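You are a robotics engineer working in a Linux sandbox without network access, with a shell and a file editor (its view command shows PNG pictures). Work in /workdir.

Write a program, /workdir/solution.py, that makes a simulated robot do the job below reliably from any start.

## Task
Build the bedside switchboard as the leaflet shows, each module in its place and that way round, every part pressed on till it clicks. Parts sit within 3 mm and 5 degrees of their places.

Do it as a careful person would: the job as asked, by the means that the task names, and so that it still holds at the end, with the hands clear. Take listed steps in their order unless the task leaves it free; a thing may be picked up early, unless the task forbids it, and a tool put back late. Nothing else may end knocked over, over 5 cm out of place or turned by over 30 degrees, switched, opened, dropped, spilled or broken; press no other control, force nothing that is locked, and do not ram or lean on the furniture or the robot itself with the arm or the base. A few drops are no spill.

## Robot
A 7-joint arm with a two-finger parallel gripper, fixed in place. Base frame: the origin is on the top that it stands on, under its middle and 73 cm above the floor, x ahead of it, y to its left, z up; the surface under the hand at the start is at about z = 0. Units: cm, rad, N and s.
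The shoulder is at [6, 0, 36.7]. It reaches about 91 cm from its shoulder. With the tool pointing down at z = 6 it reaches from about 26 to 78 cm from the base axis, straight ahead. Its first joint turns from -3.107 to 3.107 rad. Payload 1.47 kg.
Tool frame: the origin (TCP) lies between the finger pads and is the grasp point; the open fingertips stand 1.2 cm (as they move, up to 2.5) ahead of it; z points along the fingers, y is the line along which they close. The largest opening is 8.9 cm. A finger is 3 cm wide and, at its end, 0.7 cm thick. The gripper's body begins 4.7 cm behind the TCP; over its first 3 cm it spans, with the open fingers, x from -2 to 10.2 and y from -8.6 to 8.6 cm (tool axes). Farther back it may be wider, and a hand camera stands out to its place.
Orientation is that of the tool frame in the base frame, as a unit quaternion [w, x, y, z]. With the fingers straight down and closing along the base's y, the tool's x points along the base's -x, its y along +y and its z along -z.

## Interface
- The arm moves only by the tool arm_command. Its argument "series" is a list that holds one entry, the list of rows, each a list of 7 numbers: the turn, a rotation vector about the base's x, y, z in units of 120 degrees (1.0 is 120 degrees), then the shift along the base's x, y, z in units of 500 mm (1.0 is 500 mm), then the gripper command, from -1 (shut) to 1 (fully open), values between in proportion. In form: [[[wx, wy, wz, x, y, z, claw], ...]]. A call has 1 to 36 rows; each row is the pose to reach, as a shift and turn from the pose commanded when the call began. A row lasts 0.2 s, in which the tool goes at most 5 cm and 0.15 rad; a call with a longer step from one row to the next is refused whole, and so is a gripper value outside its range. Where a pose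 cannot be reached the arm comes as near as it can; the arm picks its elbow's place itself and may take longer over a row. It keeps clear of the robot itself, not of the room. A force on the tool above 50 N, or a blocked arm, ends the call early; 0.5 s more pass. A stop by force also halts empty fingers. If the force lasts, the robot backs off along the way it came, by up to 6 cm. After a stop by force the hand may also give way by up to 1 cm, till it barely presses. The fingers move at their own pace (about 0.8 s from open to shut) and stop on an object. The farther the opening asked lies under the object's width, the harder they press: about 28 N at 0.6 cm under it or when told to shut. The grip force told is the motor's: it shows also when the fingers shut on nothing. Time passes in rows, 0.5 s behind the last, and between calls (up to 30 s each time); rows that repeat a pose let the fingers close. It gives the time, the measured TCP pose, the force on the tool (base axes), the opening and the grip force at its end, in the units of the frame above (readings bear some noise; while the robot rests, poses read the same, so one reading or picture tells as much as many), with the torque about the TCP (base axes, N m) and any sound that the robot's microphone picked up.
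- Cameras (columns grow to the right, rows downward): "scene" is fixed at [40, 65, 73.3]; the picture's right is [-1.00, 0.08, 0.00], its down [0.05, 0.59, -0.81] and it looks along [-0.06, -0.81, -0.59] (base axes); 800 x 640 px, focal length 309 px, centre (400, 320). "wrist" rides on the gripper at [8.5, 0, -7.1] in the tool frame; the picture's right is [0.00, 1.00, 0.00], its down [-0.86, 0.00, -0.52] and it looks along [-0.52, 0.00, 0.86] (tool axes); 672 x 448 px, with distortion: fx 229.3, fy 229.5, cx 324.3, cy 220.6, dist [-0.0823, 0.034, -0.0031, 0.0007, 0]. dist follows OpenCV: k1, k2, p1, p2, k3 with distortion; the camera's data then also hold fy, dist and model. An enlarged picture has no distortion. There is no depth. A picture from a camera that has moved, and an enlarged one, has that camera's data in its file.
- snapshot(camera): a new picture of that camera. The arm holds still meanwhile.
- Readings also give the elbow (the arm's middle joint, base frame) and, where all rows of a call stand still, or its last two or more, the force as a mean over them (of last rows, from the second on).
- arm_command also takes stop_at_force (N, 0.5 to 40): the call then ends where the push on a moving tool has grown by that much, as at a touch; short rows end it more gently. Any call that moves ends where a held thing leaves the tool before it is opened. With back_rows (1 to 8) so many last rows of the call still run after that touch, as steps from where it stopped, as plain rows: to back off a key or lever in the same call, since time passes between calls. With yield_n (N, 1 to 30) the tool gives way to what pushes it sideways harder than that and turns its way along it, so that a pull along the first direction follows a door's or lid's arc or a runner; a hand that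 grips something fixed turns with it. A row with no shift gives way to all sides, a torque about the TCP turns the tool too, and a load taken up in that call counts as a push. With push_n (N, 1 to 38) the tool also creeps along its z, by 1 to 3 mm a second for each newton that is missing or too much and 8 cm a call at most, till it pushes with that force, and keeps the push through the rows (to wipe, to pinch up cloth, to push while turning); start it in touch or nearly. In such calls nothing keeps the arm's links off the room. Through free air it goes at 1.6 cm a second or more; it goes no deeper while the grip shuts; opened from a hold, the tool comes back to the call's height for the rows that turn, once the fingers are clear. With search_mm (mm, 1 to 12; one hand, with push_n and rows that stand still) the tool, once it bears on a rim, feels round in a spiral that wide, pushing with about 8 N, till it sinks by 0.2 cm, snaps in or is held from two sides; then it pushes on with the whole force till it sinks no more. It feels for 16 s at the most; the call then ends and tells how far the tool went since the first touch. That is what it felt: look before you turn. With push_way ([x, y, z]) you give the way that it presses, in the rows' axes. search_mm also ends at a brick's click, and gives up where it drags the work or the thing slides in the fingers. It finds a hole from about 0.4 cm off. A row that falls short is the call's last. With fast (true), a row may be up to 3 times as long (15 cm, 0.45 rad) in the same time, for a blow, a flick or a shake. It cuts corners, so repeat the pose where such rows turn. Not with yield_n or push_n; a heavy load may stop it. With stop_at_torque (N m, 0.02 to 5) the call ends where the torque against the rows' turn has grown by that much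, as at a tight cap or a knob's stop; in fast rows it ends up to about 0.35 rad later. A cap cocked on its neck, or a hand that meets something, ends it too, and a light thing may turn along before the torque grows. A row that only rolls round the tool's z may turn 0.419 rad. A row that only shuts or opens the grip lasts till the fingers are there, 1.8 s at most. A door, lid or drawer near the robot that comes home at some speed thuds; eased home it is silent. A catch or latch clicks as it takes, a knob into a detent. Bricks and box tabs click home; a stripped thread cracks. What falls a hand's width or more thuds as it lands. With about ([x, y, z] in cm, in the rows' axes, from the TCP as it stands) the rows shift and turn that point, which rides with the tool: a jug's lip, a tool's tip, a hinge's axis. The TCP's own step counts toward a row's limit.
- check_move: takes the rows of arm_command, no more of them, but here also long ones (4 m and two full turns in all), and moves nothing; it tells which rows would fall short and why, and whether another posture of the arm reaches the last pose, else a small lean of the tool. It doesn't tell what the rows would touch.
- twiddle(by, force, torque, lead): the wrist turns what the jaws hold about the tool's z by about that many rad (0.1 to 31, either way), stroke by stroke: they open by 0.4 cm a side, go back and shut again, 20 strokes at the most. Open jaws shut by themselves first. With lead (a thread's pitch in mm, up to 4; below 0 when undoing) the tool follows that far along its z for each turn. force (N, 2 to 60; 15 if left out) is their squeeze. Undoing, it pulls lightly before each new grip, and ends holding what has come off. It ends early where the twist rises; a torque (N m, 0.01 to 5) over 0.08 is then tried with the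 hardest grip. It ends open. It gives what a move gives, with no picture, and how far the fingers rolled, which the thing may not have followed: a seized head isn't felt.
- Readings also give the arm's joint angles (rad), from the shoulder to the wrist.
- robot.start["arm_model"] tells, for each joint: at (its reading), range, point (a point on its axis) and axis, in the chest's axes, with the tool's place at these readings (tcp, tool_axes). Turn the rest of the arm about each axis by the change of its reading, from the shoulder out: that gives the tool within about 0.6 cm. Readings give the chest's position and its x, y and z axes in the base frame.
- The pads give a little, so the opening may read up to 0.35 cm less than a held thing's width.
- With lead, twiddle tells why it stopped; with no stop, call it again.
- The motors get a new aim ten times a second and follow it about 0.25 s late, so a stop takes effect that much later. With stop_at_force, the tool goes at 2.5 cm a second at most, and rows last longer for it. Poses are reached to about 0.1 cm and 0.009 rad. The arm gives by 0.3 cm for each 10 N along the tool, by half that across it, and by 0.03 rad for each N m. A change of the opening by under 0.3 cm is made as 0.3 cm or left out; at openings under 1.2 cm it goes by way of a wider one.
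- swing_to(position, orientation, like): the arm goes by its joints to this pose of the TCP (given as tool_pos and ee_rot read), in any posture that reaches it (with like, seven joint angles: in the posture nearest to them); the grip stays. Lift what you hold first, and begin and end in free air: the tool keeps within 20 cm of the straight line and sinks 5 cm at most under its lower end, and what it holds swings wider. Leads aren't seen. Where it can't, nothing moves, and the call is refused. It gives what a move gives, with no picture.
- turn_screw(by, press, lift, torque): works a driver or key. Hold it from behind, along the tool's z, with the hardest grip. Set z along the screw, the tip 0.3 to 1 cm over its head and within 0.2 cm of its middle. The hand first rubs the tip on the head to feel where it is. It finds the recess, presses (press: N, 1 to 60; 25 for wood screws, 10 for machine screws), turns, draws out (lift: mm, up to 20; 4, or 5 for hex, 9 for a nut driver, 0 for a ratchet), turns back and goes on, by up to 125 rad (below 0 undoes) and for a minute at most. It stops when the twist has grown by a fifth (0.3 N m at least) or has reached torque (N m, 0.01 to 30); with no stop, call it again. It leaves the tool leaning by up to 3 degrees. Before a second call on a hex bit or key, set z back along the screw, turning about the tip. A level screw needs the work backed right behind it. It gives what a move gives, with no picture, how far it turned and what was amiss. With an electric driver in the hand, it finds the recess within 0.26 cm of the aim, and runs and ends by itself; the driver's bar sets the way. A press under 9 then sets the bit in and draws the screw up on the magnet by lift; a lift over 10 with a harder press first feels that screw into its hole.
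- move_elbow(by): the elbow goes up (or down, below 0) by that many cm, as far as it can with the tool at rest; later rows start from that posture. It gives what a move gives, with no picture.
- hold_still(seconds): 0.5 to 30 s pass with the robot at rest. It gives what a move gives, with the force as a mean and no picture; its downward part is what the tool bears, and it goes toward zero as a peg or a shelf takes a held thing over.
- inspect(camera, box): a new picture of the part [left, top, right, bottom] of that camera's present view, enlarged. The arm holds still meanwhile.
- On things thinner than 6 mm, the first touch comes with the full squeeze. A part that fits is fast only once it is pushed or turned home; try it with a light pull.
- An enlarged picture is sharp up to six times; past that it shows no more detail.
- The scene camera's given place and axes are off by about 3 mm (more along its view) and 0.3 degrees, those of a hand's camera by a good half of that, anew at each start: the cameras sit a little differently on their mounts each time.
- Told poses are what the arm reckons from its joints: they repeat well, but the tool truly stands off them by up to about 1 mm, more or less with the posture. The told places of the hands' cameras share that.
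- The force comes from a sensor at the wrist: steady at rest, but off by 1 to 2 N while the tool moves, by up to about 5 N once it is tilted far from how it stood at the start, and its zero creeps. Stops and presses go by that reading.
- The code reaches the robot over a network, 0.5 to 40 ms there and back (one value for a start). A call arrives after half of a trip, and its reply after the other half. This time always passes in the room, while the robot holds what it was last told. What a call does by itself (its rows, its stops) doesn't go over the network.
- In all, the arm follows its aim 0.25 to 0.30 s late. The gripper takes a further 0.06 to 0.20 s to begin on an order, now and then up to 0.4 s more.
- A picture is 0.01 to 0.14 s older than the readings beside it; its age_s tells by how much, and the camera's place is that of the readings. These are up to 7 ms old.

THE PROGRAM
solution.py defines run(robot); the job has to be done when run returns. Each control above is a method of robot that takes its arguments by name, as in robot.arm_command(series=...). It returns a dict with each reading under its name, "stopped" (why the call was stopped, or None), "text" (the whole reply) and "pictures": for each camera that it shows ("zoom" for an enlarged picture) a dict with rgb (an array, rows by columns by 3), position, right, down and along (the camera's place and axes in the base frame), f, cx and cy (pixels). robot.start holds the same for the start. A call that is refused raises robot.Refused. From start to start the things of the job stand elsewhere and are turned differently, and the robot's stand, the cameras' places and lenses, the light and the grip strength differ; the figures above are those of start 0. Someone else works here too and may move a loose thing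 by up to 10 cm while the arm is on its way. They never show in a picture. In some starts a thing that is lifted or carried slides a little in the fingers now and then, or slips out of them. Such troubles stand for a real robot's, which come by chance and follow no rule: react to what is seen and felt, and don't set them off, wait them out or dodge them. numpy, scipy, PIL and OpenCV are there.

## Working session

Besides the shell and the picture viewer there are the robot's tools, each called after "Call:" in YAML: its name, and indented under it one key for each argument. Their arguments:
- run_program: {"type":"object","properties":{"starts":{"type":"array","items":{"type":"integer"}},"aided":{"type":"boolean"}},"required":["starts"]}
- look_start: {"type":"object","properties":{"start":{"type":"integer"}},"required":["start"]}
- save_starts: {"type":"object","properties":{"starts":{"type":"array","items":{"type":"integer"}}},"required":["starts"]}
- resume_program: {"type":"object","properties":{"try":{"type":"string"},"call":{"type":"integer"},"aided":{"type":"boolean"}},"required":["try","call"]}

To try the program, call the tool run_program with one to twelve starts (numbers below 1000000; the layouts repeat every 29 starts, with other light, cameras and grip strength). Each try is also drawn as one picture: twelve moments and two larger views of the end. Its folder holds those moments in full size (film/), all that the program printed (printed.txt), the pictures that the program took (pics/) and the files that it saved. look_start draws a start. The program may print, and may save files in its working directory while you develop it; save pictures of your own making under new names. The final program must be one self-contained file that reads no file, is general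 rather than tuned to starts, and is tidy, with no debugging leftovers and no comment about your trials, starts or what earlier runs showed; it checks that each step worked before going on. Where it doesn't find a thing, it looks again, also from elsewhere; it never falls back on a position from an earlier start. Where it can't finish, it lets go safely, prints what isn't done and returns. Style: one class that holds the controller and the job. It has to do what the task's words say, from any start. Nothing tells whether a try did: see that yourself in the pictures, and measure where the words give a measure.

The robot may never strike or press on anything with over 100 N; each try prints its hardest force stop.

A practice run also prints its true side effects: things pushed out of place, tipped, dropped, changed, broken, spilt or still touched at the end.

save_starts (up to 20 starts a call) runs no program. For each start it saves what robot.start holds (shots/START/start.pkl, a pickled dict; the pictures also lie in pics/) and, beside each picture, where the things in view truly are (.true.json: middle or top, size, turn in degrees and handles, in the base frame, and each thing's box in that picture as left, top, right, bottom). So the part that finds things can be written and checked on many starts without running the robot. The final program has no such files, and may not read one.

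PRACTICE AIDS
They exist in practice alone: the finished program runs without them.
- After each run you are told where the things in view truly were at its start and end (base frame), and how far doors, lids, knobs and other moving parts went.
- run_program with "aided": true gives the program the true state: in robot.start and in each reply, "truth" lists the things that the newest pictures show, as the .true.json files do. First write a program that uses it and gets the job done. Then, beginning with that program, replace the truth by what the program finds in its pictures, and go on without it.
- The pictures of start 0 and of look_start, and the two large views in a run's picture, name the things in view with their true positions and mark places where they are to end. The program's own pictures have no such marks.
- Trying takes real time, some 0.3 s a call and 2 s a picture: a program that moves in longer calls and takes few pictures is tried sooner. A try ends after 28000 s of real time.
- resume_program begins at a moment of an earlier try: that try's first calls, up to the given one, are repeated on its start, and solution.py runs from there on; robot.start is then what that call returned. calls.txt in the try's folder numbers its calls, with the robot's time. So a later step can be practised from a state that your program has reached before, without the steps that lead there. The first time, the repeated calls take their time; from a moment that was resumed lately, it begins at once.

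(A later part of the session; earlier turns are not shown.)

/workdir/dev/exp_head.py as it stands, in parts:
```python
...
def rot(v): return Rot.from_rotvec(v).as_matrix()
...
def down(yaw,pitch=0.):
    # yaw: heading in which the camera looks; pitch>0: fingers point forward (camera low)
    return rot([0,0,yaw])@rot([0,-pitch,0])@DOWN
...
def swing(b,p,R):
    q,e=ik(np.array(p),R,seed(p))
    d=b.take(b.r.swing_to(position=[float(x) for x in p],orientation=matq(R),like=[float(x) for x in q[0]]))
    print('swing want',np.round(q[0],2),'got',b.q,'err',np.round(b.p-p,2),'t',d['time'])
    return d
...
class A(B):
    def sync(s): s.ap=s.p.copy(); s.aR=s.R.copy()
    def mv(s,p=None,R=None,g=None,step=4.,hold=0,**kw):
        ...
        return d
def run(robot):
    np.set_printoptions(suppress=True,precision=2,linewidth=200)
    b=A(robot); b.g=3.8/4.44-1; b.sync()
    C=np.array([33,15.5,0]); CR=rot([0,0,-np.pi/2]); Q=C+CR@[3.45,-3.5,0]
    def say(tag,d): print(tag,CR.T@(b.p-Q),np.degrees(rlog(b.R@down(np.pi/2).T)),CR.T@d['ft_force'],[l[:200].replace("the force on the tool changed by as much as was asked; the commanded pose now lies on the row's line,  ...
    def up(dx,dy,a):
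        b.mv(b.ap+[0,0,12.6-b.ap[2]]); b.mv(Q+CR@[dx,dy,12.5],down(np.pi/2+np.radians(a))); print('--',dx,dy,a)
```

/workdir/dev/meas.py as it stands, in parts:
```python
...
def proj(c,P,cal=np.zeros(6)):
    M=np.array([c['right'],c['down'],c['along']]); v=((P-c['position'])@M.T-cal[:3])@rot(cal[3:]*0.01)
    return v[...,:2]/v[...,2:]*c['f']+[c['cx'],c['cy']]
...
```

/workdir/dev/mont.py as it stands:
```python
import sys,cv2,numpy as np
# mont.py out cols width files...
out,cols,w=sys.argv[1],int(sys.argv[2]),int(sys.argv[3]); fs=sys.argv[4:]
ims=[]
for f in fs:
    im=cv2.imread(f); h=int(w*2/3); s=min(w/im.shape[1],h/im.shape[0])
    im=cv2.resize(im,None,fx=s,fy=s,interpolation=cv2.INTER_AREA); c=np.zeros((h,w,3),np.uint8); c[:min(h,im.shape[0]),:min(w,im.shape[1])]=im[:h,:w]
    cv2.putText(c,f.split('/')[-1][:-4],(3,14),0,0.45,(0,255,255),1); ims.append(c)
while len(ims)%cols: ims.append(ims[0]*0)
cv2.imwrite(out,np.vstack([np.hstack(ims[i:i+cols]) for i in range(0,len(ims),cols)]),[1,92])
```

Call:
resume_program:
  try: "runs/008_start2"
  call: 101
  aided: true

```text
start 2: the program ran to its end; ended at 204 s after 63 calls; force stops 1, the hardest at 54 N; side effects: none; picture: runs/010_start2/film.png
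truly, at the start (base frame, cm): grid frame middle [30.3, 51.6, 2.4], turned -8.0 degrees; indicator module middle [46.6, 59.5, 1.8], turned 120.0 degrees; white switch module middle [49.9, 45.1, 2.8], turned -84.0 degrees; white switch module middle [45.6, 8.6, 2.8], turned 6.0 degrees; white switch module middle [45.2, -12.0, 2.8], turned -156.0 degrees; white switch module middle [45.1, 24.0, 2.8], turned 86.0 degrees; dimmer module middle [33.2, 33.4, 2.8], turned -122.0 degrees; fan regulator module middle [47.7, 32.9, 2.8], turned 141.0 degrees; three-pin module middle [46.6, -3.8, 3.4], turned -76.0 degrees; red switch module middle [51.8, -23.3, 2.5], turned 4.0 degrees; charger module middle [46.5, 39.5, 3.4], turned -90.0 degrees; blank module middle [46.5, 27.5, 3.4], turned -90.0 degrees; cover plate middle [30.5, -11.5, 2.5], turned -90.0 degrees; small knob middle [22.3, 24.2, 2.5], turned -73.0 degrees; small knob middle [17.6, 5.1, 0.8], turned 72.0 degrees; surface case middle [33.0, 15.5, 4.5], turned -90.0 degrees
truly, at the end (base frame, cm): grid frame middle [33.1, 15.5, 6.6], turned -90.0 degrees; indicator module middle [46.6, 59.5, 1.8], turned 120.0 degrees; white switch module middle [49.9, 45.0, 2.8], turned -84.0 degrees; white switch module middle [45.6, 8.6, 2.8], turned 6.0 degrees; white switch module middle [45.2, -12.0, 2.8], turned -156.0 degrees; white switch module middle [45.1, 24.0, 2.8], turned 86.0 degrees; dimmer module middle [33.2, 33.4, 2.8], turned -122.0 degrees; fan regulator module middle [47.7, 32.9, 2.8], turned 141.0 degrees; three-pin module middle [29.6, 20.1, 6.8], turned -90.0 degrees; red switch module middle [51.9, -23.4, 2.4], turned 0.0 degrees; charger module middle [29.6, 12.1, 6.8], turned -90.0 degrees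; blank module middle [46.5, 27.5, 3.4], turned -90.0 degrees; cover plate middle [30.6, -11.6, 2.5], turned -90.0 degrees; small knob middle [22.3, 24.2, 2.5], turned -73.0 degrees; small knob middle [17.6, 5.1, 0.8], turned 72.0 degrees; surface case middle [33.1, 15.5, 4.5], turned -90.0 degrees
('cha', [29.5, 12.0, 6.8], -90.0, 1, [5.1, 8.5])]
touch [-0.03  0.   10.97] [0.   0.49 0.16] [-0.2  0.2  0.4] ['stopped in row 9: T'] 144.4
p [-0.04  0.   10.96] [0.   0.49 0.16] [ 0.4 -0.4  2.9] [] 145.4
p [-0.04  0.01 10.95] [0.   0.49 0.16] [ 1.1 -1.3  5.8] [] 146.4
p [-0.04  0.01 10.94] [-0.16  0.49  0.16] [ 1.9 -2.   8.9] [] 147.3
p [-0.05  0.02 10.93] [-0.16  0.49  0.  ] [ 3.7 -4.2 15.1] [] 148.3
p [-0.06  0.03 10.92] [-0.08  0.57  0.  ] [ 4.1 -4.8 17.7] [] 149.2
p [-0.06  0.03 10.83] [0.   0.32 0.  ] [ 4.3 -3.8 17.6] ['heard: snap'] 150.2
p [-0.07  0.05 10.83] [-0.16  0.49  0.  ] [ 5.1 -5.8 21.1] [] 151.2
p [-0.08  0.05 10.83] [-0.08  0.41  0.  ] [ 5.2 -4.9 22.8] [] 152.1
   truth [('gri', [33.0, 15.5, 6.6], -90.0, 0, [5.9, 7.3]), ('thr', [29.5, 20.1, 6.8], -90.0, 0, [5.1, 8.4]), ('cha', [29.6, 12.0, 6.8], -90.0, 1, [5.1, 8.5])]
grip [-0.06 -0.01  5.36] [-0.16  0.    0.  ] [0.  0.1 0.1] [] 164.6
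lift [-0.   -0.02  7.32] [-0.24 -0.08  0.  ] [-0.2  0.1 -0.5] [] 167.3
put [-0.02 -0.04  5.36] [-0.24 -0.08  0.  ] [-0.1  0.1 -0.4] [] 168.7
grip [-0.02 -0.04  4.86] [-0.24 -0.08  0.  ] [0.2 0.1 0. ] [] 174.7
lift [ 0.01 -0.03  6.83] [-0.24 -0.08  0.  ] [ 0.2 -0.2  0.1] ['stopped in row 4: the held thing left the tool; the commanded pose is now the measured one'] 175.8
put [-0.05  0.05  5.8 ] [-0.   -0.65  0.16] [-0.8  0.4  4.5] ['stopped in row 5: the force on the tool passed its limit at 54 N (the readings are from after the stop); the commanded pose is now the measured one'] 177.9
set [ 0.03 -0.11 10.24] [ 0.16 -0.32  0.  ] [0.  0.4 0. ] [] 186.3
   truth [('cov', [30.5, -11.6, 2.5], -90.0, 0, [1.7, 3.3])]
open [ 0.03 -0.11 10.24] [ 0.16 -0.32  0.  ] [-0.2  0.1  0.1] [] 187.9
   truth [('cov', [30.5, -11.6, 2.5], -90.0, 0, [1.7, 3.3])]
touch [ 0.02 -0.1  10.52] [ 0.24 -0.41  0.  ] [-0.1  0.   0.3] [] 194.8
p [-0.   -0.09 10.31] [ 0.24 -0.41  0.  ] [0.1 0.3 0.2] [] 195.8
p [ 0.02 -0.09 10.09] [ 0.16 -0.32  0.  ] [0.  0.1 0.3] [] 196.8
p [ 0.03 -0.08  9.86] [ 0.24 -0.41  0.  ] [0.1 0.5 0.1] [] 197.7
p [ 0.03 -0.07  9.75] [ 0.24 -0.41  0.  ] [0.1 0.2 0.3] [] 198.7
p [ 0.03 -0.06  9.72] [ 0.08 -0.24 -0.08] [ 0.7 -1.3  6.1] [] 199.6
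p [ 0.02 -0.05  9.72] [ 0.08 -0.24 -0.08] [ 2.2 -4.  13.7] [] 200.6
p [ 0.02 -0.04  9.71] [ 0.08 -0.24 -0.08] [ 3.2 -6.3 20.4] [] 201.5
p [ 0.02 -0.03  9.71] [ 0.08 -0.24 -0.08] [ 4.  -7.  26.2] [] 202.5
p [ 0.01 -0.02  9.71] [ 0.08 -0.24 -0.08] [ 5.2 -9.  33.1] [] 203.4
   truth [('cov', [30.6, -11.6, 2.5], -90.0, 0, [1.7, 3.3])]
```

```bash
cd /workdir
python3 - <<'EOF'
s=open('dev/exp_head.py').read()
s=s[:s.index('def run(robot)')]
open('dev/exp_lib.py','w').write(s)
s+='''
def run(robot):
    import os
    t0=time.time(); print('wall',t0%10000, os.cpu_count())
    b=A(robot); out=[]
    c=robot.start['pictures']['scene']
    P=np.array([30,28*np.sign(c['position'][1]),22.]); v=c['position']-P; a=np.arctan2(v[1],v[0]); el=np.arctan2(v[2],np.hypot(*v[:2]))
    def shot(Pc,half):
        v=Pc-c['position']; z=v@c['along']; u=c['f']*(v@c['right'])/z+c['cx']; w=c['f']*(v@c['down'])/z+c['cy']; h=c['f']*half/z
        out.append((b.p,b.R,b.d['gripper_width'],robot.inspect(camera='scene',box=[int(t) for t in (max(0,u-h*1.25),max(0,w-h),min(800,u+h*1.25),min(640,w+h))])['pictures']['zoom']))
    shot(np.array([8,0,5.]),18)
    shot(np.array([-5,0,35.]),40)
    if c['position'][2]<60 and c['position'][1]==50:
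        swing(b,P,down(a+np.pi,-el*0.8)); b.sync()
        shot(b.p-b.R[:,2]*8,14)
        b.mv(g=0.1,hold=3); shot(b.p-b.R[:,2]*3,7)
        b.mv(g=-0.5,hold=3); shot(b.p-b.R[:,2]*3,7)
        b.mv(R=b.R@rot([0,0,np.pi/2])); shot(b.p-b.R[:,2]*10,15); shot(b.p-b.R[:,2]*3,7)
    t=time.time(); d=robot.hold_still(seconds=5); print('hold',time.time()-t,d['time'])
    t=time.time(); time.sleep(5); d=robot.hold_still(seconds=0.5); print('sleep',time.time()-t,d['time'])
    pickle.dump(out,open('g.pkl','wb')); print('end',time.time()%10000)
'''
open('solution.py','w').write(s)
EOF
```

```text
(no output)
```

Call:
run_program:
  starts: [3,10,4,5,6,7]

```text
start 3: the program ran to its end; ended at 21 s after 13 calls; force stops 0; side effects: none; picture: runs/011_start3/film.png
truly, at the start (base frame, cm): grid frame middle [22.9, 33.7, 2.4], turned -170.0 degrees; indicator module middle [45.7, 47.8, 2.1], turned 86.0 degrees; white switch module middle [37.3, 49.2, 1.8], turned 66.0 degrees; white switch module middle [43.0, -10.5, 2.8], turned -62.0 degrees; white switch module middle [42.9, -20.6, 2.8], turned -37.0 degrees; white switch module middle [45.2, 12.8, 2.8], turned -56.0 degrees; dimmer module middle [46.5, 5.5, 3.9], turned -90.0 degrees; fan regulator module middle [33.3, 18.9, 2.8], turned 77.0 degrees; three-pin module middle [48.4, 0.5, 3.4], turned 90.0 degrees; red switch module middle [43.2, -31.2, 2.8], turned -64.0 degrees; charger module middle [49.0, 35.1, 2.8], turned 93.0 degrees; blank module middle [40.6, 26.1, 2.8], turned 43.0 degrees; cover plate middle [30.5, -21.5, 2.5], turned -90.0 degrees; small knob middle [17.1, -1.7, 0.9], turned -88.0 degrees; small knob middle [19.9, 12.7, 2.5], turned 78.0 degrees; green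 cloth middle [59.4, 46.4, 1.9], its own corners [[61.7, 46.2, 0.1], [62.9, 38.2, 3.1], [53.4, 43.7, 0.2], [63.1, 56.3, 0.1]], 22% lying open
truly, at the end (base frame, cm): grid frame middle [22.9, 33.7, 2.4], turned -170.0 degrees; indicator module middle [45.7, 47.8, 2.1], turned 86.0 degrees; white switch module middle [37.3, 49.2, 1.8], turned 66.0 degrees; white switch module middle [45.2, 12.8, 2.8], turned -56.0 degrees; dimmer module middle [46.5, 5.5, 3.9], turned -90.0 degrees; fan regulator module middle [33.3, 18.9, 2.8], turned 77.0 degrees; three-pin module middle [48.4, 0.5, 3.4], turned 90.0 degrees; red switch module middle [43.2, -31.2, 2.8], turned -64.0 degrees; charger module middle [49.0, 35.1, 2.8], turned 93.0 degrees; blank module middle [40.6, 26.1, 2.8], turned 43.0 degrees; cover plate middle [30.5, -21.5, 2.5], turned -90.0 degrees; small knob middle [17.1, -1.7, 0.9], turned -88.0 degrees; small knob middle [19.9, 12.7, 2.5], turned 78.0 degrees; surface case middle [33.0, 5.5, 4.5], turned -90.0 degrees; electrics board middle [35.0, 5.5, 1.5], turned -90.0 degrees; green cloth middle [59.4, 46.4, 1.9], its own corners [[61.7, 46.2, 0.1], [62.9, 38.2, 3.1], [53.4, 43.7, 0.2], [63.1, 56.3, 0.1]], 22% lying open
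wall 1808.8436498641968 2
swing want [ 0.51 -0.16  0.    2.68  1.14  0.88 -2.3 ] got [ 0.489 -0.152  0.014  2.679  1.148  0.883 -2.309] err [ 0.02 -0.03 -0.02] t 2.2
hold 5.507741689682007 14.9
sleep 10.974984407424927 20.9
end 1844.1632232666016

start 10: the program ran to its end; ended at 21 s after 13 calls; force stops 0; side effects: none; picture: runs/011_start10/film.png
truly, at the start (base frame, cm): grid frame middle [64.4, 29.7, 2.4], turned -100.0 degrees; indicator module middle [79.7, 20.3, 2.8], turned 124.0 degrees; white switch module middle [81.5, 13.0, 2.8], turned -78.0 degrees; white switch module middle [48.5, -20.3, 2.8], turned 27.0 degrees; white switch module middle [34.4, -25.8, 2.8], turned 82.0 degrees; white switch module middle [58.9, 13.7, 2.8], turned 36.0 degrees; dimmer module middle [54.5, -12.7, 2.8], turned -150.0 degrees; fan regulator module middle [69.0, 2.6, 2.8], turned 50.0 degrees; three-pin module middle [42.8, -23.0, 3.4], turned -135.0 degrees; red switch module middle [29.7, -40.8, 1.7], turned -156.0 degrees; charger module middle [83.8, 26.3, 2.2], turned 50.0 degrees; blank module middle [63.5, 7.2, 2.8], turned 52.0 degrees; cover plate middle [27.6, -15.6, 2.5], turned -135.0 degrees; small knob middle [47.4, 16.5, 2.5], turned -175.0 degrees; small knob middle [34.2, 5.9, 2.5], turned -47.0 degrees; surface case middle [48.4, 1.8, 4.5], turned -135.0 degrees
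truly, at the end (base frame, cm): grid frame middle [64.4, 29.7, 2.4], turned -100.0 degrees; indicator module middle [79.7, 20.3, 2.8], turned 124.0 degrees; white switch module middle [81.5, 13.0, 2.8], turned -78.0 degrees; white switch module middle [34.4, -25.8, 2.8], turned 82.0 degrees; white switch module middle [58.9, 13.7, 2.8], turned 36.0 degrees; dimmer module middle [54.5, -12.7, 2.8], turned -150.0 degrees; fan regulator module middle [69.0, 2.6, 2.8], turned 50.0 degrees; red switch module middle [29.7, -40.8, 1.7], turned -156.0 degrees; charger module middle [83.8, 26.3, 2.2], turned 50.0 degrees; blank module middle [63.5, 7.2, 2.8], turned 52.0 degrees; cover plate middle [27.6, -15.6, 2.5], turned -135.0 degrees; small knob middle [47.4, 16.5, 2.5], turned -175.0 degrees; small knob middle [34.2, 5.9, 2.5], turned -47.0 degrees; surface case middle [48.4, 1.8, 4.5], turned -135.0 degrees; electrics board middle [49.9, 0.3, 1.5], turned -135.0 degrees
wall 1840.788476228714 2
swing want [ 0.51 -0.16  0.    2.68  1.14  0.88 -2.3 ] got [ 0.503 -0.15   0.003  2.676  1.145  0.88  -2.3  ] err [-0.01  0.07 -0.04] t 2.8
hold 4.57258415222168 15.2
sleep 10.938378095626831 21.2
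end 1876.3958814144135

start 4: the program ran to its end; ended at 12 s after 4 calls; force stops 0; side effects: none; picture: runs/011_start4/film.png
truly, at the start (base frame, cm): grid frame middle [52.0, 27.9, 2.4], turned -52.0 degrees; indicator module middle [73.0, 23.9, 1.9], turned 38.0 degrees; white switch module middle [67.6, 12.1, 2.8], turned 69.0 degrees; white switch module middle [37.0, -20.9, 2.8], turned 108.0 degrees; white switch module middle [7.6, -33.8, 1.8], turned -124.0 degrees; white switch module middle [51.6, -7.1, 3.5], turned -135.0 degrees; dimmer module middle [41.7, -15.6, 2.8], turned -155.0 degrees; fan regulator module middle [60.8, 3.6, 2.8], turned -46.0 degrees; three-pin module middle [32.2, -26.5, 3.4], turned -135.0 degrees; red switch module middle [19.8, -33.4, 2.8], turned 9.0 degrees; charger module middle [68.1, 5.3, 2.8], turned 49.0 degrees; blank module middle [49.6, 5.4, 2.8], turned -161.0 degrees; cover plate middle [17.0, -19.1, 2.5], turned -135.0 degrees; small knob middle [39.2, 17.0, 2.5], turned 64.0 degrees; small knob middle [29.1, 7.3, 2.5], turned 144.0 degrees; switchboard leaflet middle [59.8, -22.7, 13.3], turned -134.0 degrees
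truly, at the end (base frame, cm): grid frame middle [52.0, 27.9, 2.4], turned -52.0 degrees; indicator module middle [73.0, 23.9, 1.9], turned 38.0 degrees; white switch module middle [67.6, 12.1, 2.8], turned 69.0 degrees; white switch module middle [37.0, -20.9, 2.8], turned 108.0 degrees; white switch module middle [7.6, -33.8, 1.8], turned -124.0 degrees; white switch module middle [51.6, -7.1, 3.5], turned -135.0 degrees; dimmer module middle [41.7, -15.6, 2.8], turned -155.0 degrees; fan regulator module middle [60.8, 3.6, 2.8], turned -46.0 degrees; three-pin module middle [32.2, -26.5, 3.4], turned -135.0 degrees; red switch module middle [19.8, -33.4, 2.8], turned 9.0 degrees; charger module middle [68.1, 5.3, 2.8], turned 49.0 degrees; blank module middle [49.6, 5.4, 2.8], turned -161.0 degrees; cover plate middle [17.0, -19.1, 2.5], turned -135.0 degrees; small knob middle [39.2, 17.0, 2.5], turned 64.0 degrees; small knob middle [29.1, 7.3, 2.5], turned 144.0 degrees; switchboard leaflet middle [59.8, -22.7, 13.3], turned -134.0 degrees
wall 1837.1543939113617 2
hold 5.317124605178833 5.7
sleep 11.073461532592773 11.7
end 1856.4021592140198

start 5: the program ran to its end; ended at 12 s after 4 calls; force stops 0; side effects: none; picture: runs/011_start5/film.png
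truly, at the start (base frame, cm): grid frame middle [63.3, -26.5, 2.4], turned 90.0 degrees; indicator module middle [59.8, -49.5, 2.8], turned -158.0 degrees; white switch module middle [75.2, -40.7, 2.8], turned -58.0 degrees; white switch module middle [23.5, -46.5, 3.5], turned 180.0 degrees; white switch module middle [-8.4, -50.4, 1.1], turned 89.0 degrees; white switch module middle [19.4, -43.7, 2.8], turned 1.0 degrees; dimmer module middle [51.7, -29.3, 2.8], turned 74.0 degrees; fan regulator module middle [53.3, -41.3, 2.8], turned -144.0 degrees; three-pin module middle [14.0, -46.5, 3.4], turned 180.0 degrees; red switch module middle [6.0, -47.0, 2.8], turned -81.0 degrees; charger module middle [48.4, -21.6, 2.8], turned 5.0 degrees; blank module middle [33.8, -46.5, 2.8], turned 58.0 degrees; cover plate middle [8.5, -30.5, 2.5], turned -180.0 degrees; small knob middle [32.8, -12.4, 0.9], turned -13.0 degrees; small knob middle [33.7, -23.1, 2.5], turned 174.0 degrees; surface case middle [35.5, -33.0, 4.5], turned 180.0 degrees
truly, at the end (base frame, cm): grid frame middle [63.3, -26.5, 2.4], turned 90.0 degrees; indicator module middle [59.8, -49.5, 2.8], turned -158.0 degrees; white switch module middle [75.2, -40.7, 2.8], turned -58.0 degrees; white switch module middle [23.5, -46.5, 3.5], turned 180.0 degrees; white switch module middle [-8.4, -50.4, 1.1], turned 89.0 degrees; white switch module middle [19.4, -43.7, 2.8], turned 1.0 degrees; dimmer module middle [51.7, -29.3, 2.8], turned 74.0 degrees; fan regulator module middle [53.3, -41.3, 2.8], turned -144.0 degrees; three-pin module middle [14.0, -46.5, 3.4], turned 180.0 degrees; red switch module middle [6.0, -47.0, 2.8], turned -81.0 degrees; charger module middle [48.4, -21.6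, 2.8], turned 5.0 degrees; blank module middle [33.8, -46.5, 2.8], turned 58.0 degrees; cover plate middle [8.5, -30.5, 2.5], turned -180.0 degrees; small knob middle [32.8, -12.4, 0.9], turned -13.0 degrees; small knob middle [33.7, -23.1, 2.5], turned 174.0 degrees; surface case middle [35.5, -33.0, 4.5], turned 180.0 degrees
wall 1810.138705253601 2
hold 5.124747276306152 5.6
sleep 10.856894969940186 11.6
end 1828.8450014591217

start 6: the program ran to its end; ended at 12 s after 4 calls; force stops 0; side effects: none; picture: runs/011_start6/film.png
truly, at the start (base frame, cm): grid frame middle [60.8, 25.7, 2.4], turned -28.0 degrees; indicator module middle [52.3, 15.5, 2.8], turned 32.0 degrees; white switch module middle [78.3, 4.0, 2.1], turned -40.0 degrees; white switch module middle [42.5, -19.1, 2.8], turned 169.0 degrees; white switch module middle [35.9, -38.4, 2.1], turned -45.0 degrees; white switch module middle [58.8, -8.4, 2.8], turned -28.0 degrees; dimmer module middle [49.5, -14.3, 2.8], turned 41.0 degrees; fan regulator module middle [65.2, 6.0, 2.8], turned -61.0 degrees; three-pin module middle [39.2, -26.5, 3.4], turned -135.0 degrees; red switch module middle [24.1, -42.7, 1.1], turned -80.0 degrees; charger module middle [82.9, 17.4, 2.8], turned 45.0 degrees; blank module middle [65.0, -3.6, 2.8], turned -81.0 degrees; cover plate middle [24.0, -19.1, 2.5], turned -135.0 degrees; small knob middle [46.2, 21.1, 0.8], turned 50.0 degrees; small knob middle [29.8, 0.8, 2.5], turned 142.0 degrees; surface case middle [44.9, -1.8, 4.5], turned -135.0 degrees
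truly, at the end (base frame, cm): grid frame middle [60.8, 25.7, 2.4], turned -28.0 degrees; indicator module middle [52.3, 15.5, 2.8], turned 32.0 degrees; white switch module middle [78.3, 4.0, 2.1], turned -40.0 degrees; white switch module middle [42.5, -19.1, 2.8], turned 169.0 degrees; white switch module middle [35.9, -38.4, 2.1], turned -45.0 degrees; white switch module middle [58.8, -8.4, 2.8], turned -28.0 degrees; dimmer module middle [49.5, -14.3, 2.8], turned 41.0 degrees; fan regulator module middle [65.2, 6.0, 2.8], turned -61.0 degrees; three-pin module middle [39.2, -26.5, 3.4], turned -135.0 degrees; red switch module middle [24.1, -42.7, 1.1], turned -80.0 degrees; charger module middle [82.9, 17.4, 2.8], turned 45.0 degrees; blank module middle [65.0, -3.6, 2.8], turned -81.0 degrees; cover plate middle [24.0, -19.1, 2.5], turned -135.0 degrees; small knob middle [46.2, 21.1, 0.8], turned 50.0 degrees; small knob middle [29.8, 0.8, 2.5], turned 142.0 degrees; surface case middle [44.9, -1.8, 4.5], turned -135.0 degrees
wall 1808.8444993495941 2
hold 5.484714984893799 5.6
sleep 10.292872428894043 11.6
end 1827.386365890503

start 7: the program ran to its end; ended at 12 s after 4 calls; force stops 0; side effects: none; picture: runs/011_start7/film.png
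truly, at the start (base frame, cm): grid frame middle [26.1, 20.3, 2.4], turned 152.0 degrees; indicator module middle [43.2, 18.1, 2.8], turned -34.0 degrees; white switch module middle [49.8, 28.7, 2.0], turned 90.0 degrees; white switch module middle [46.6, -29.2, 2.8], turned -22.0 degrees; white switch module middle [39.0, -57.1, 2.1], turned -84.0 degrees; white switch module middle [48.5, 6.7, 2.8], turned 61.0 degrees; dimmer module middle [45.5, -20.5, 2.8], turned 52.0 degrees; fan regulator module middle [41.5, 1.5, 2.8], turned -7.0 degrees; three-pin module middle [46.5, -36.0, 3.4], turned -90.0 degrees; red switch module middle [49.0, -61.6, 1.1], turned 98.0 degrees; charger module middle [17.0, 4.1, 2.0], turned 173.0 degrees; blank module middle [45.7, -10.2, 2.8], turned 103.0 degrees; cover plate middle [30.5, -41.5, 2.5], turned -90.0 degrees; small knob middle [21.4, -6.4, 2.5], turned -167.0 degrees; small knob middle [19.9, -23.9, 2.5], turned -51.0 degrees; surface case middle [33.0, -14.5, 4.5], turned -90.0 degrees
truly, at the end (base frame, cm): grid frame middle [26.1, 20.3, 2.4], turned 152.0 degrees; indicator module middle [43.2, 18.1, 2.8], turned -34.0 degrees; white switch module middle [49.8, 28.7, 2.0], turned 90.0 degrees; white switch module middle [46.6, -29.2, 2.8], turned -22.0 degrees; white switch module middle [39.0, -57.1, 2.1], turned -84.0 degrees; white switch module middle [48.5, 6.7, 2.8], turned 61.0 degrees; dimmer module middle [45.5, -20.5, 2.8], turned 52.0 degrees; fan regulator module middle [41.5, 1.5, 2.8], turned -7.0 degrees; three-pin module middle [46.5, -36.0, 3.4], turned -90.0 degrees; red switch module middle [49.0, -61.6, 1.1], turned 98.0 degrees; charger module middle [17.0, 4.1, 2.0], turned 173.0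 degrees; blank module middle [45.7, -10.2, 2.8], turned 103.0 degrees; cover plate middle [30.5, -41.5, 2.5], turned -90.0 degrees; small knob middle [21.4, -6.4, 2.5], turned -167.0 degrees; small knob middle [19.9, -23.9, 2.5], turned -51.0 degrees; surface case middle [33.0, -14.5, 4.5], turned -90.0 degrees
wall 1809.9656381607056 2
hold 5.745620012283325 5.7
sleep 11.308704376220703 11.7
end 1829.6653912067413
```

```bash
ls /workdir/runs
```

```text
002_start1
003_start1
004_start1
005_start1
006_start2
007_start2
008_start2
009_start2
010_start2
011_start10
011_start3
011_start4
011_start5
011_start6
011_start7
```

```bash
cd /workdir
ls runs/011_start3/pics/*.png; python3 dev/mont.py /tmp/a.jpg 3 600 $(ls runs/011_start3/pics/*zoom.png) runs/011_start7/pics/001_zoom.png runs/011_start4/pics/001_zoom.png
```

```text
runs/011_start3/pics/000_scene.png
runs/011_start3/pics/000_wrist.png
runs/011_start3/pics/001_zoom.png
runs/011_start3/pics/002_zoom.png
runs/011_start3/pics/004_zoom.png
runs/011_start3/pics/006_zoom.png
runs/011_start3/pics/009_zoom.png
runs/011_start3/pics/011_zoom.png
runs/011_start3/pics/012_zoom.png
```

View /tmp/a.jpg

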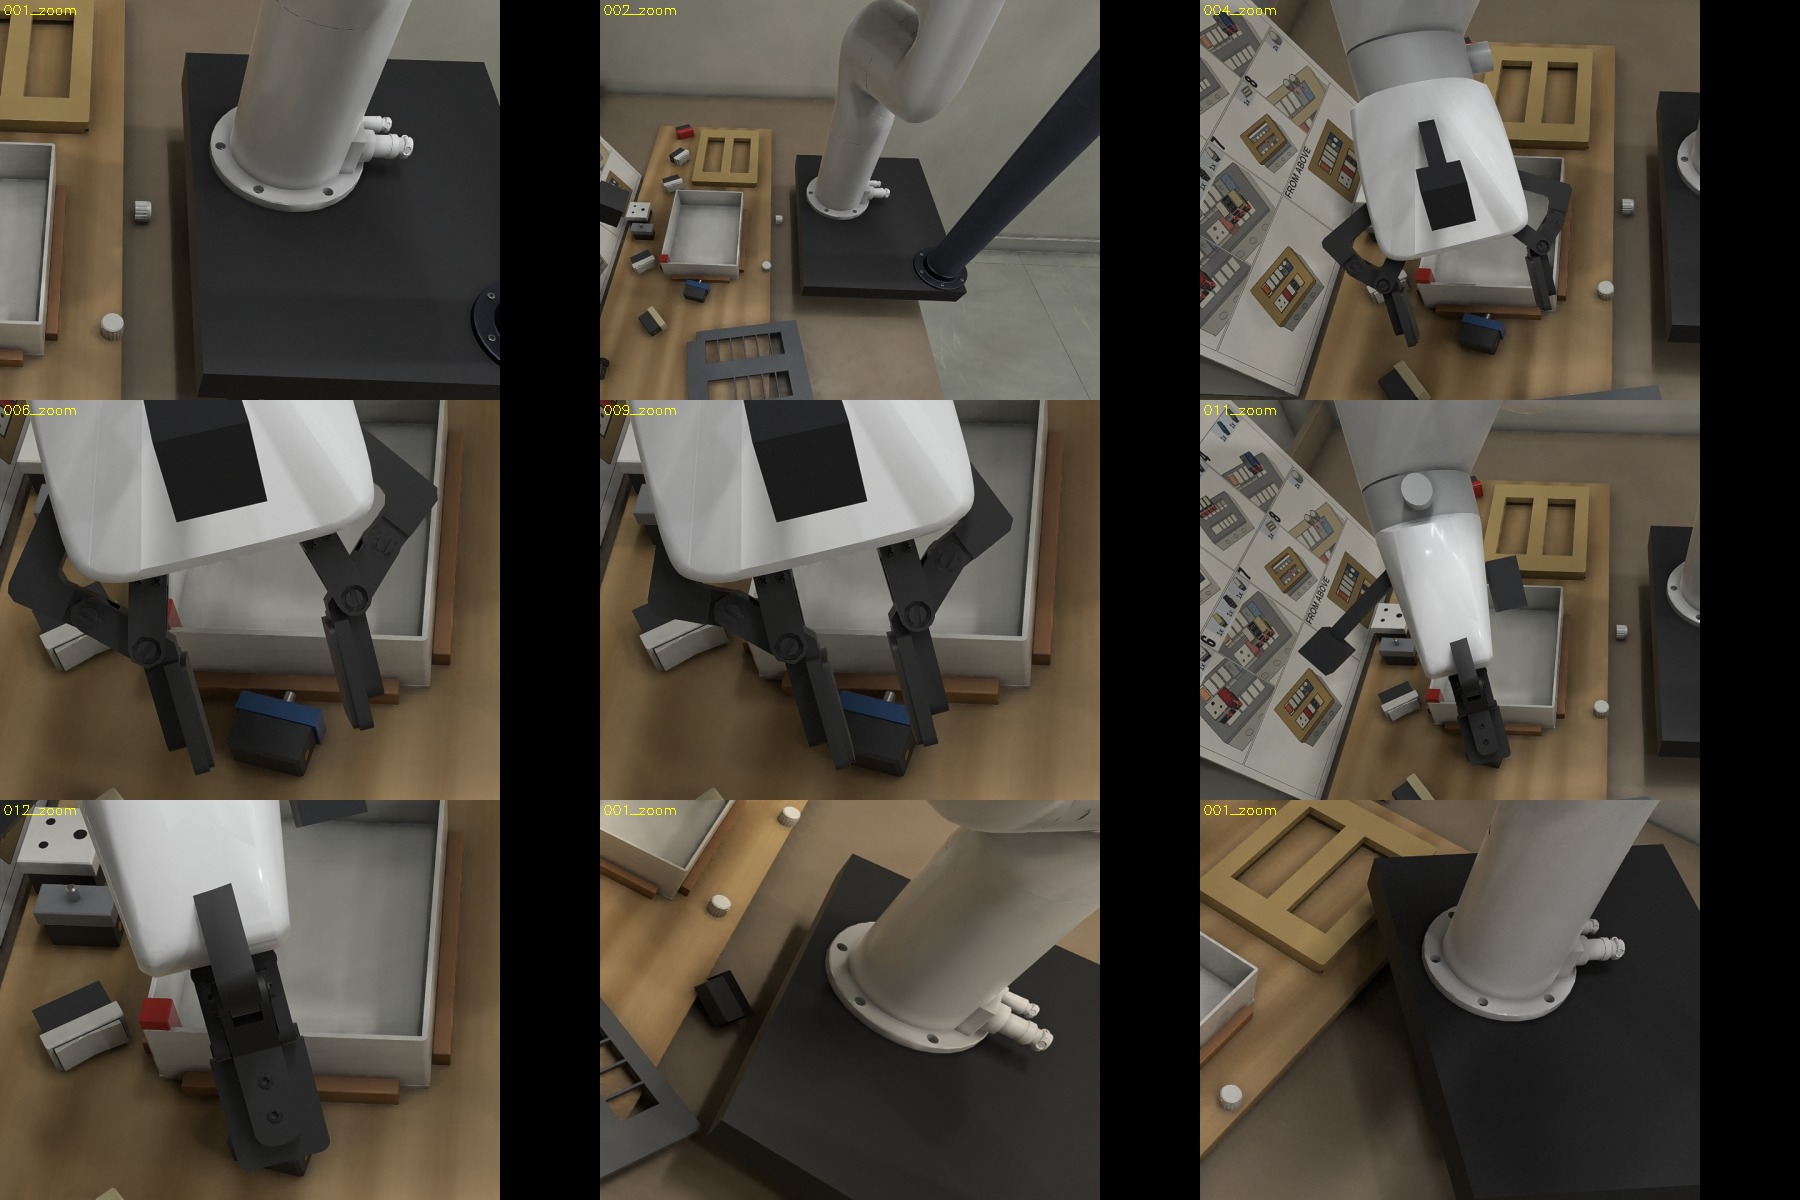

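```bash
cd /workdir/dev; cat > m3.py <<'EOF'
from meas import *
G=pickle.load(open('../runs/011_start3/g.pkl','rb'))
def rectify(c,fn,u0,u1,v0,v1,s,stepg):
    g=np.mgrid[v0:v1:1/s,u0:u1:1/s]
    im=cv2.remap(c['rgb'][:,:,::-1],(proj(c,fn(g[1],g[0]))-.5).astype(np.float32),None,1); im=(255*(im/255)**.6).astype(np.uint8)
    for v in np.arange(v0,v1,stepg): im[int((v-v0)*s),::4]=(0,255,0); cv2.putText(im,'%g'%v,(0,int((v-v0)*s)+4),0,.4,(0,255,255))
    for u in np.arange(u0,u1,stepg): im[::4,int((u-u0)*s)]=(0,255,0); cv2.putText(im,'%g'%u,(int((u-u0)*s)-5,10),0,.4,(0,255,255))
    return im
o=[]
p,R,w,c=G[2]; o.append(rectify(c,lambda u,v:p+u[...,None]*R[:,1]+v[...,None]*R[:,2]+0.7*R[:,0],-10,10,-20,4,25,2))
p,R,w,c=G[3]; print(w); o.append(rectify(c,lambda u,v:p+u[...,None]*R[:,1]+v[...,None]*R[:,2]+1*R[:,0],-1,9,-9,3,50,1))
p,R,w,c=G[5]; o.append(rectify(c,lambda u,v:p+u[...,None]*R[:,0]+v[...,None]*R[:,2],-8,12,-20,4,25,2))
c=G[1][3]; o.append(rectify(c,lambda u,v:np.stack([-u,v,u*0+10],-1),-25,25,-25,35,10,5))
c=G[0][3]; o.append(rectify(c,lambda u,v:np.stack([-u,v*0+15,-v],-1),-25,0,-20,10,20,2.5))
p,R,w,c=G[4]; print(w); o.append(rectify(c,lambda u,v:p+u[...,None]*R[:,1]+v[...,None]*R[:,2]+1*R[:,0],-1,9,-9,3,50,1))
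cv2.imwrite('/tmp/a.jpg',np.vstack([np.hstack([x[:600,:500] for x in o[:3]]),np.hstack([x[:600,:500] for x in o[3:]])]))
EOF
python3 m3.py
```

```text
4.88
2.2
```

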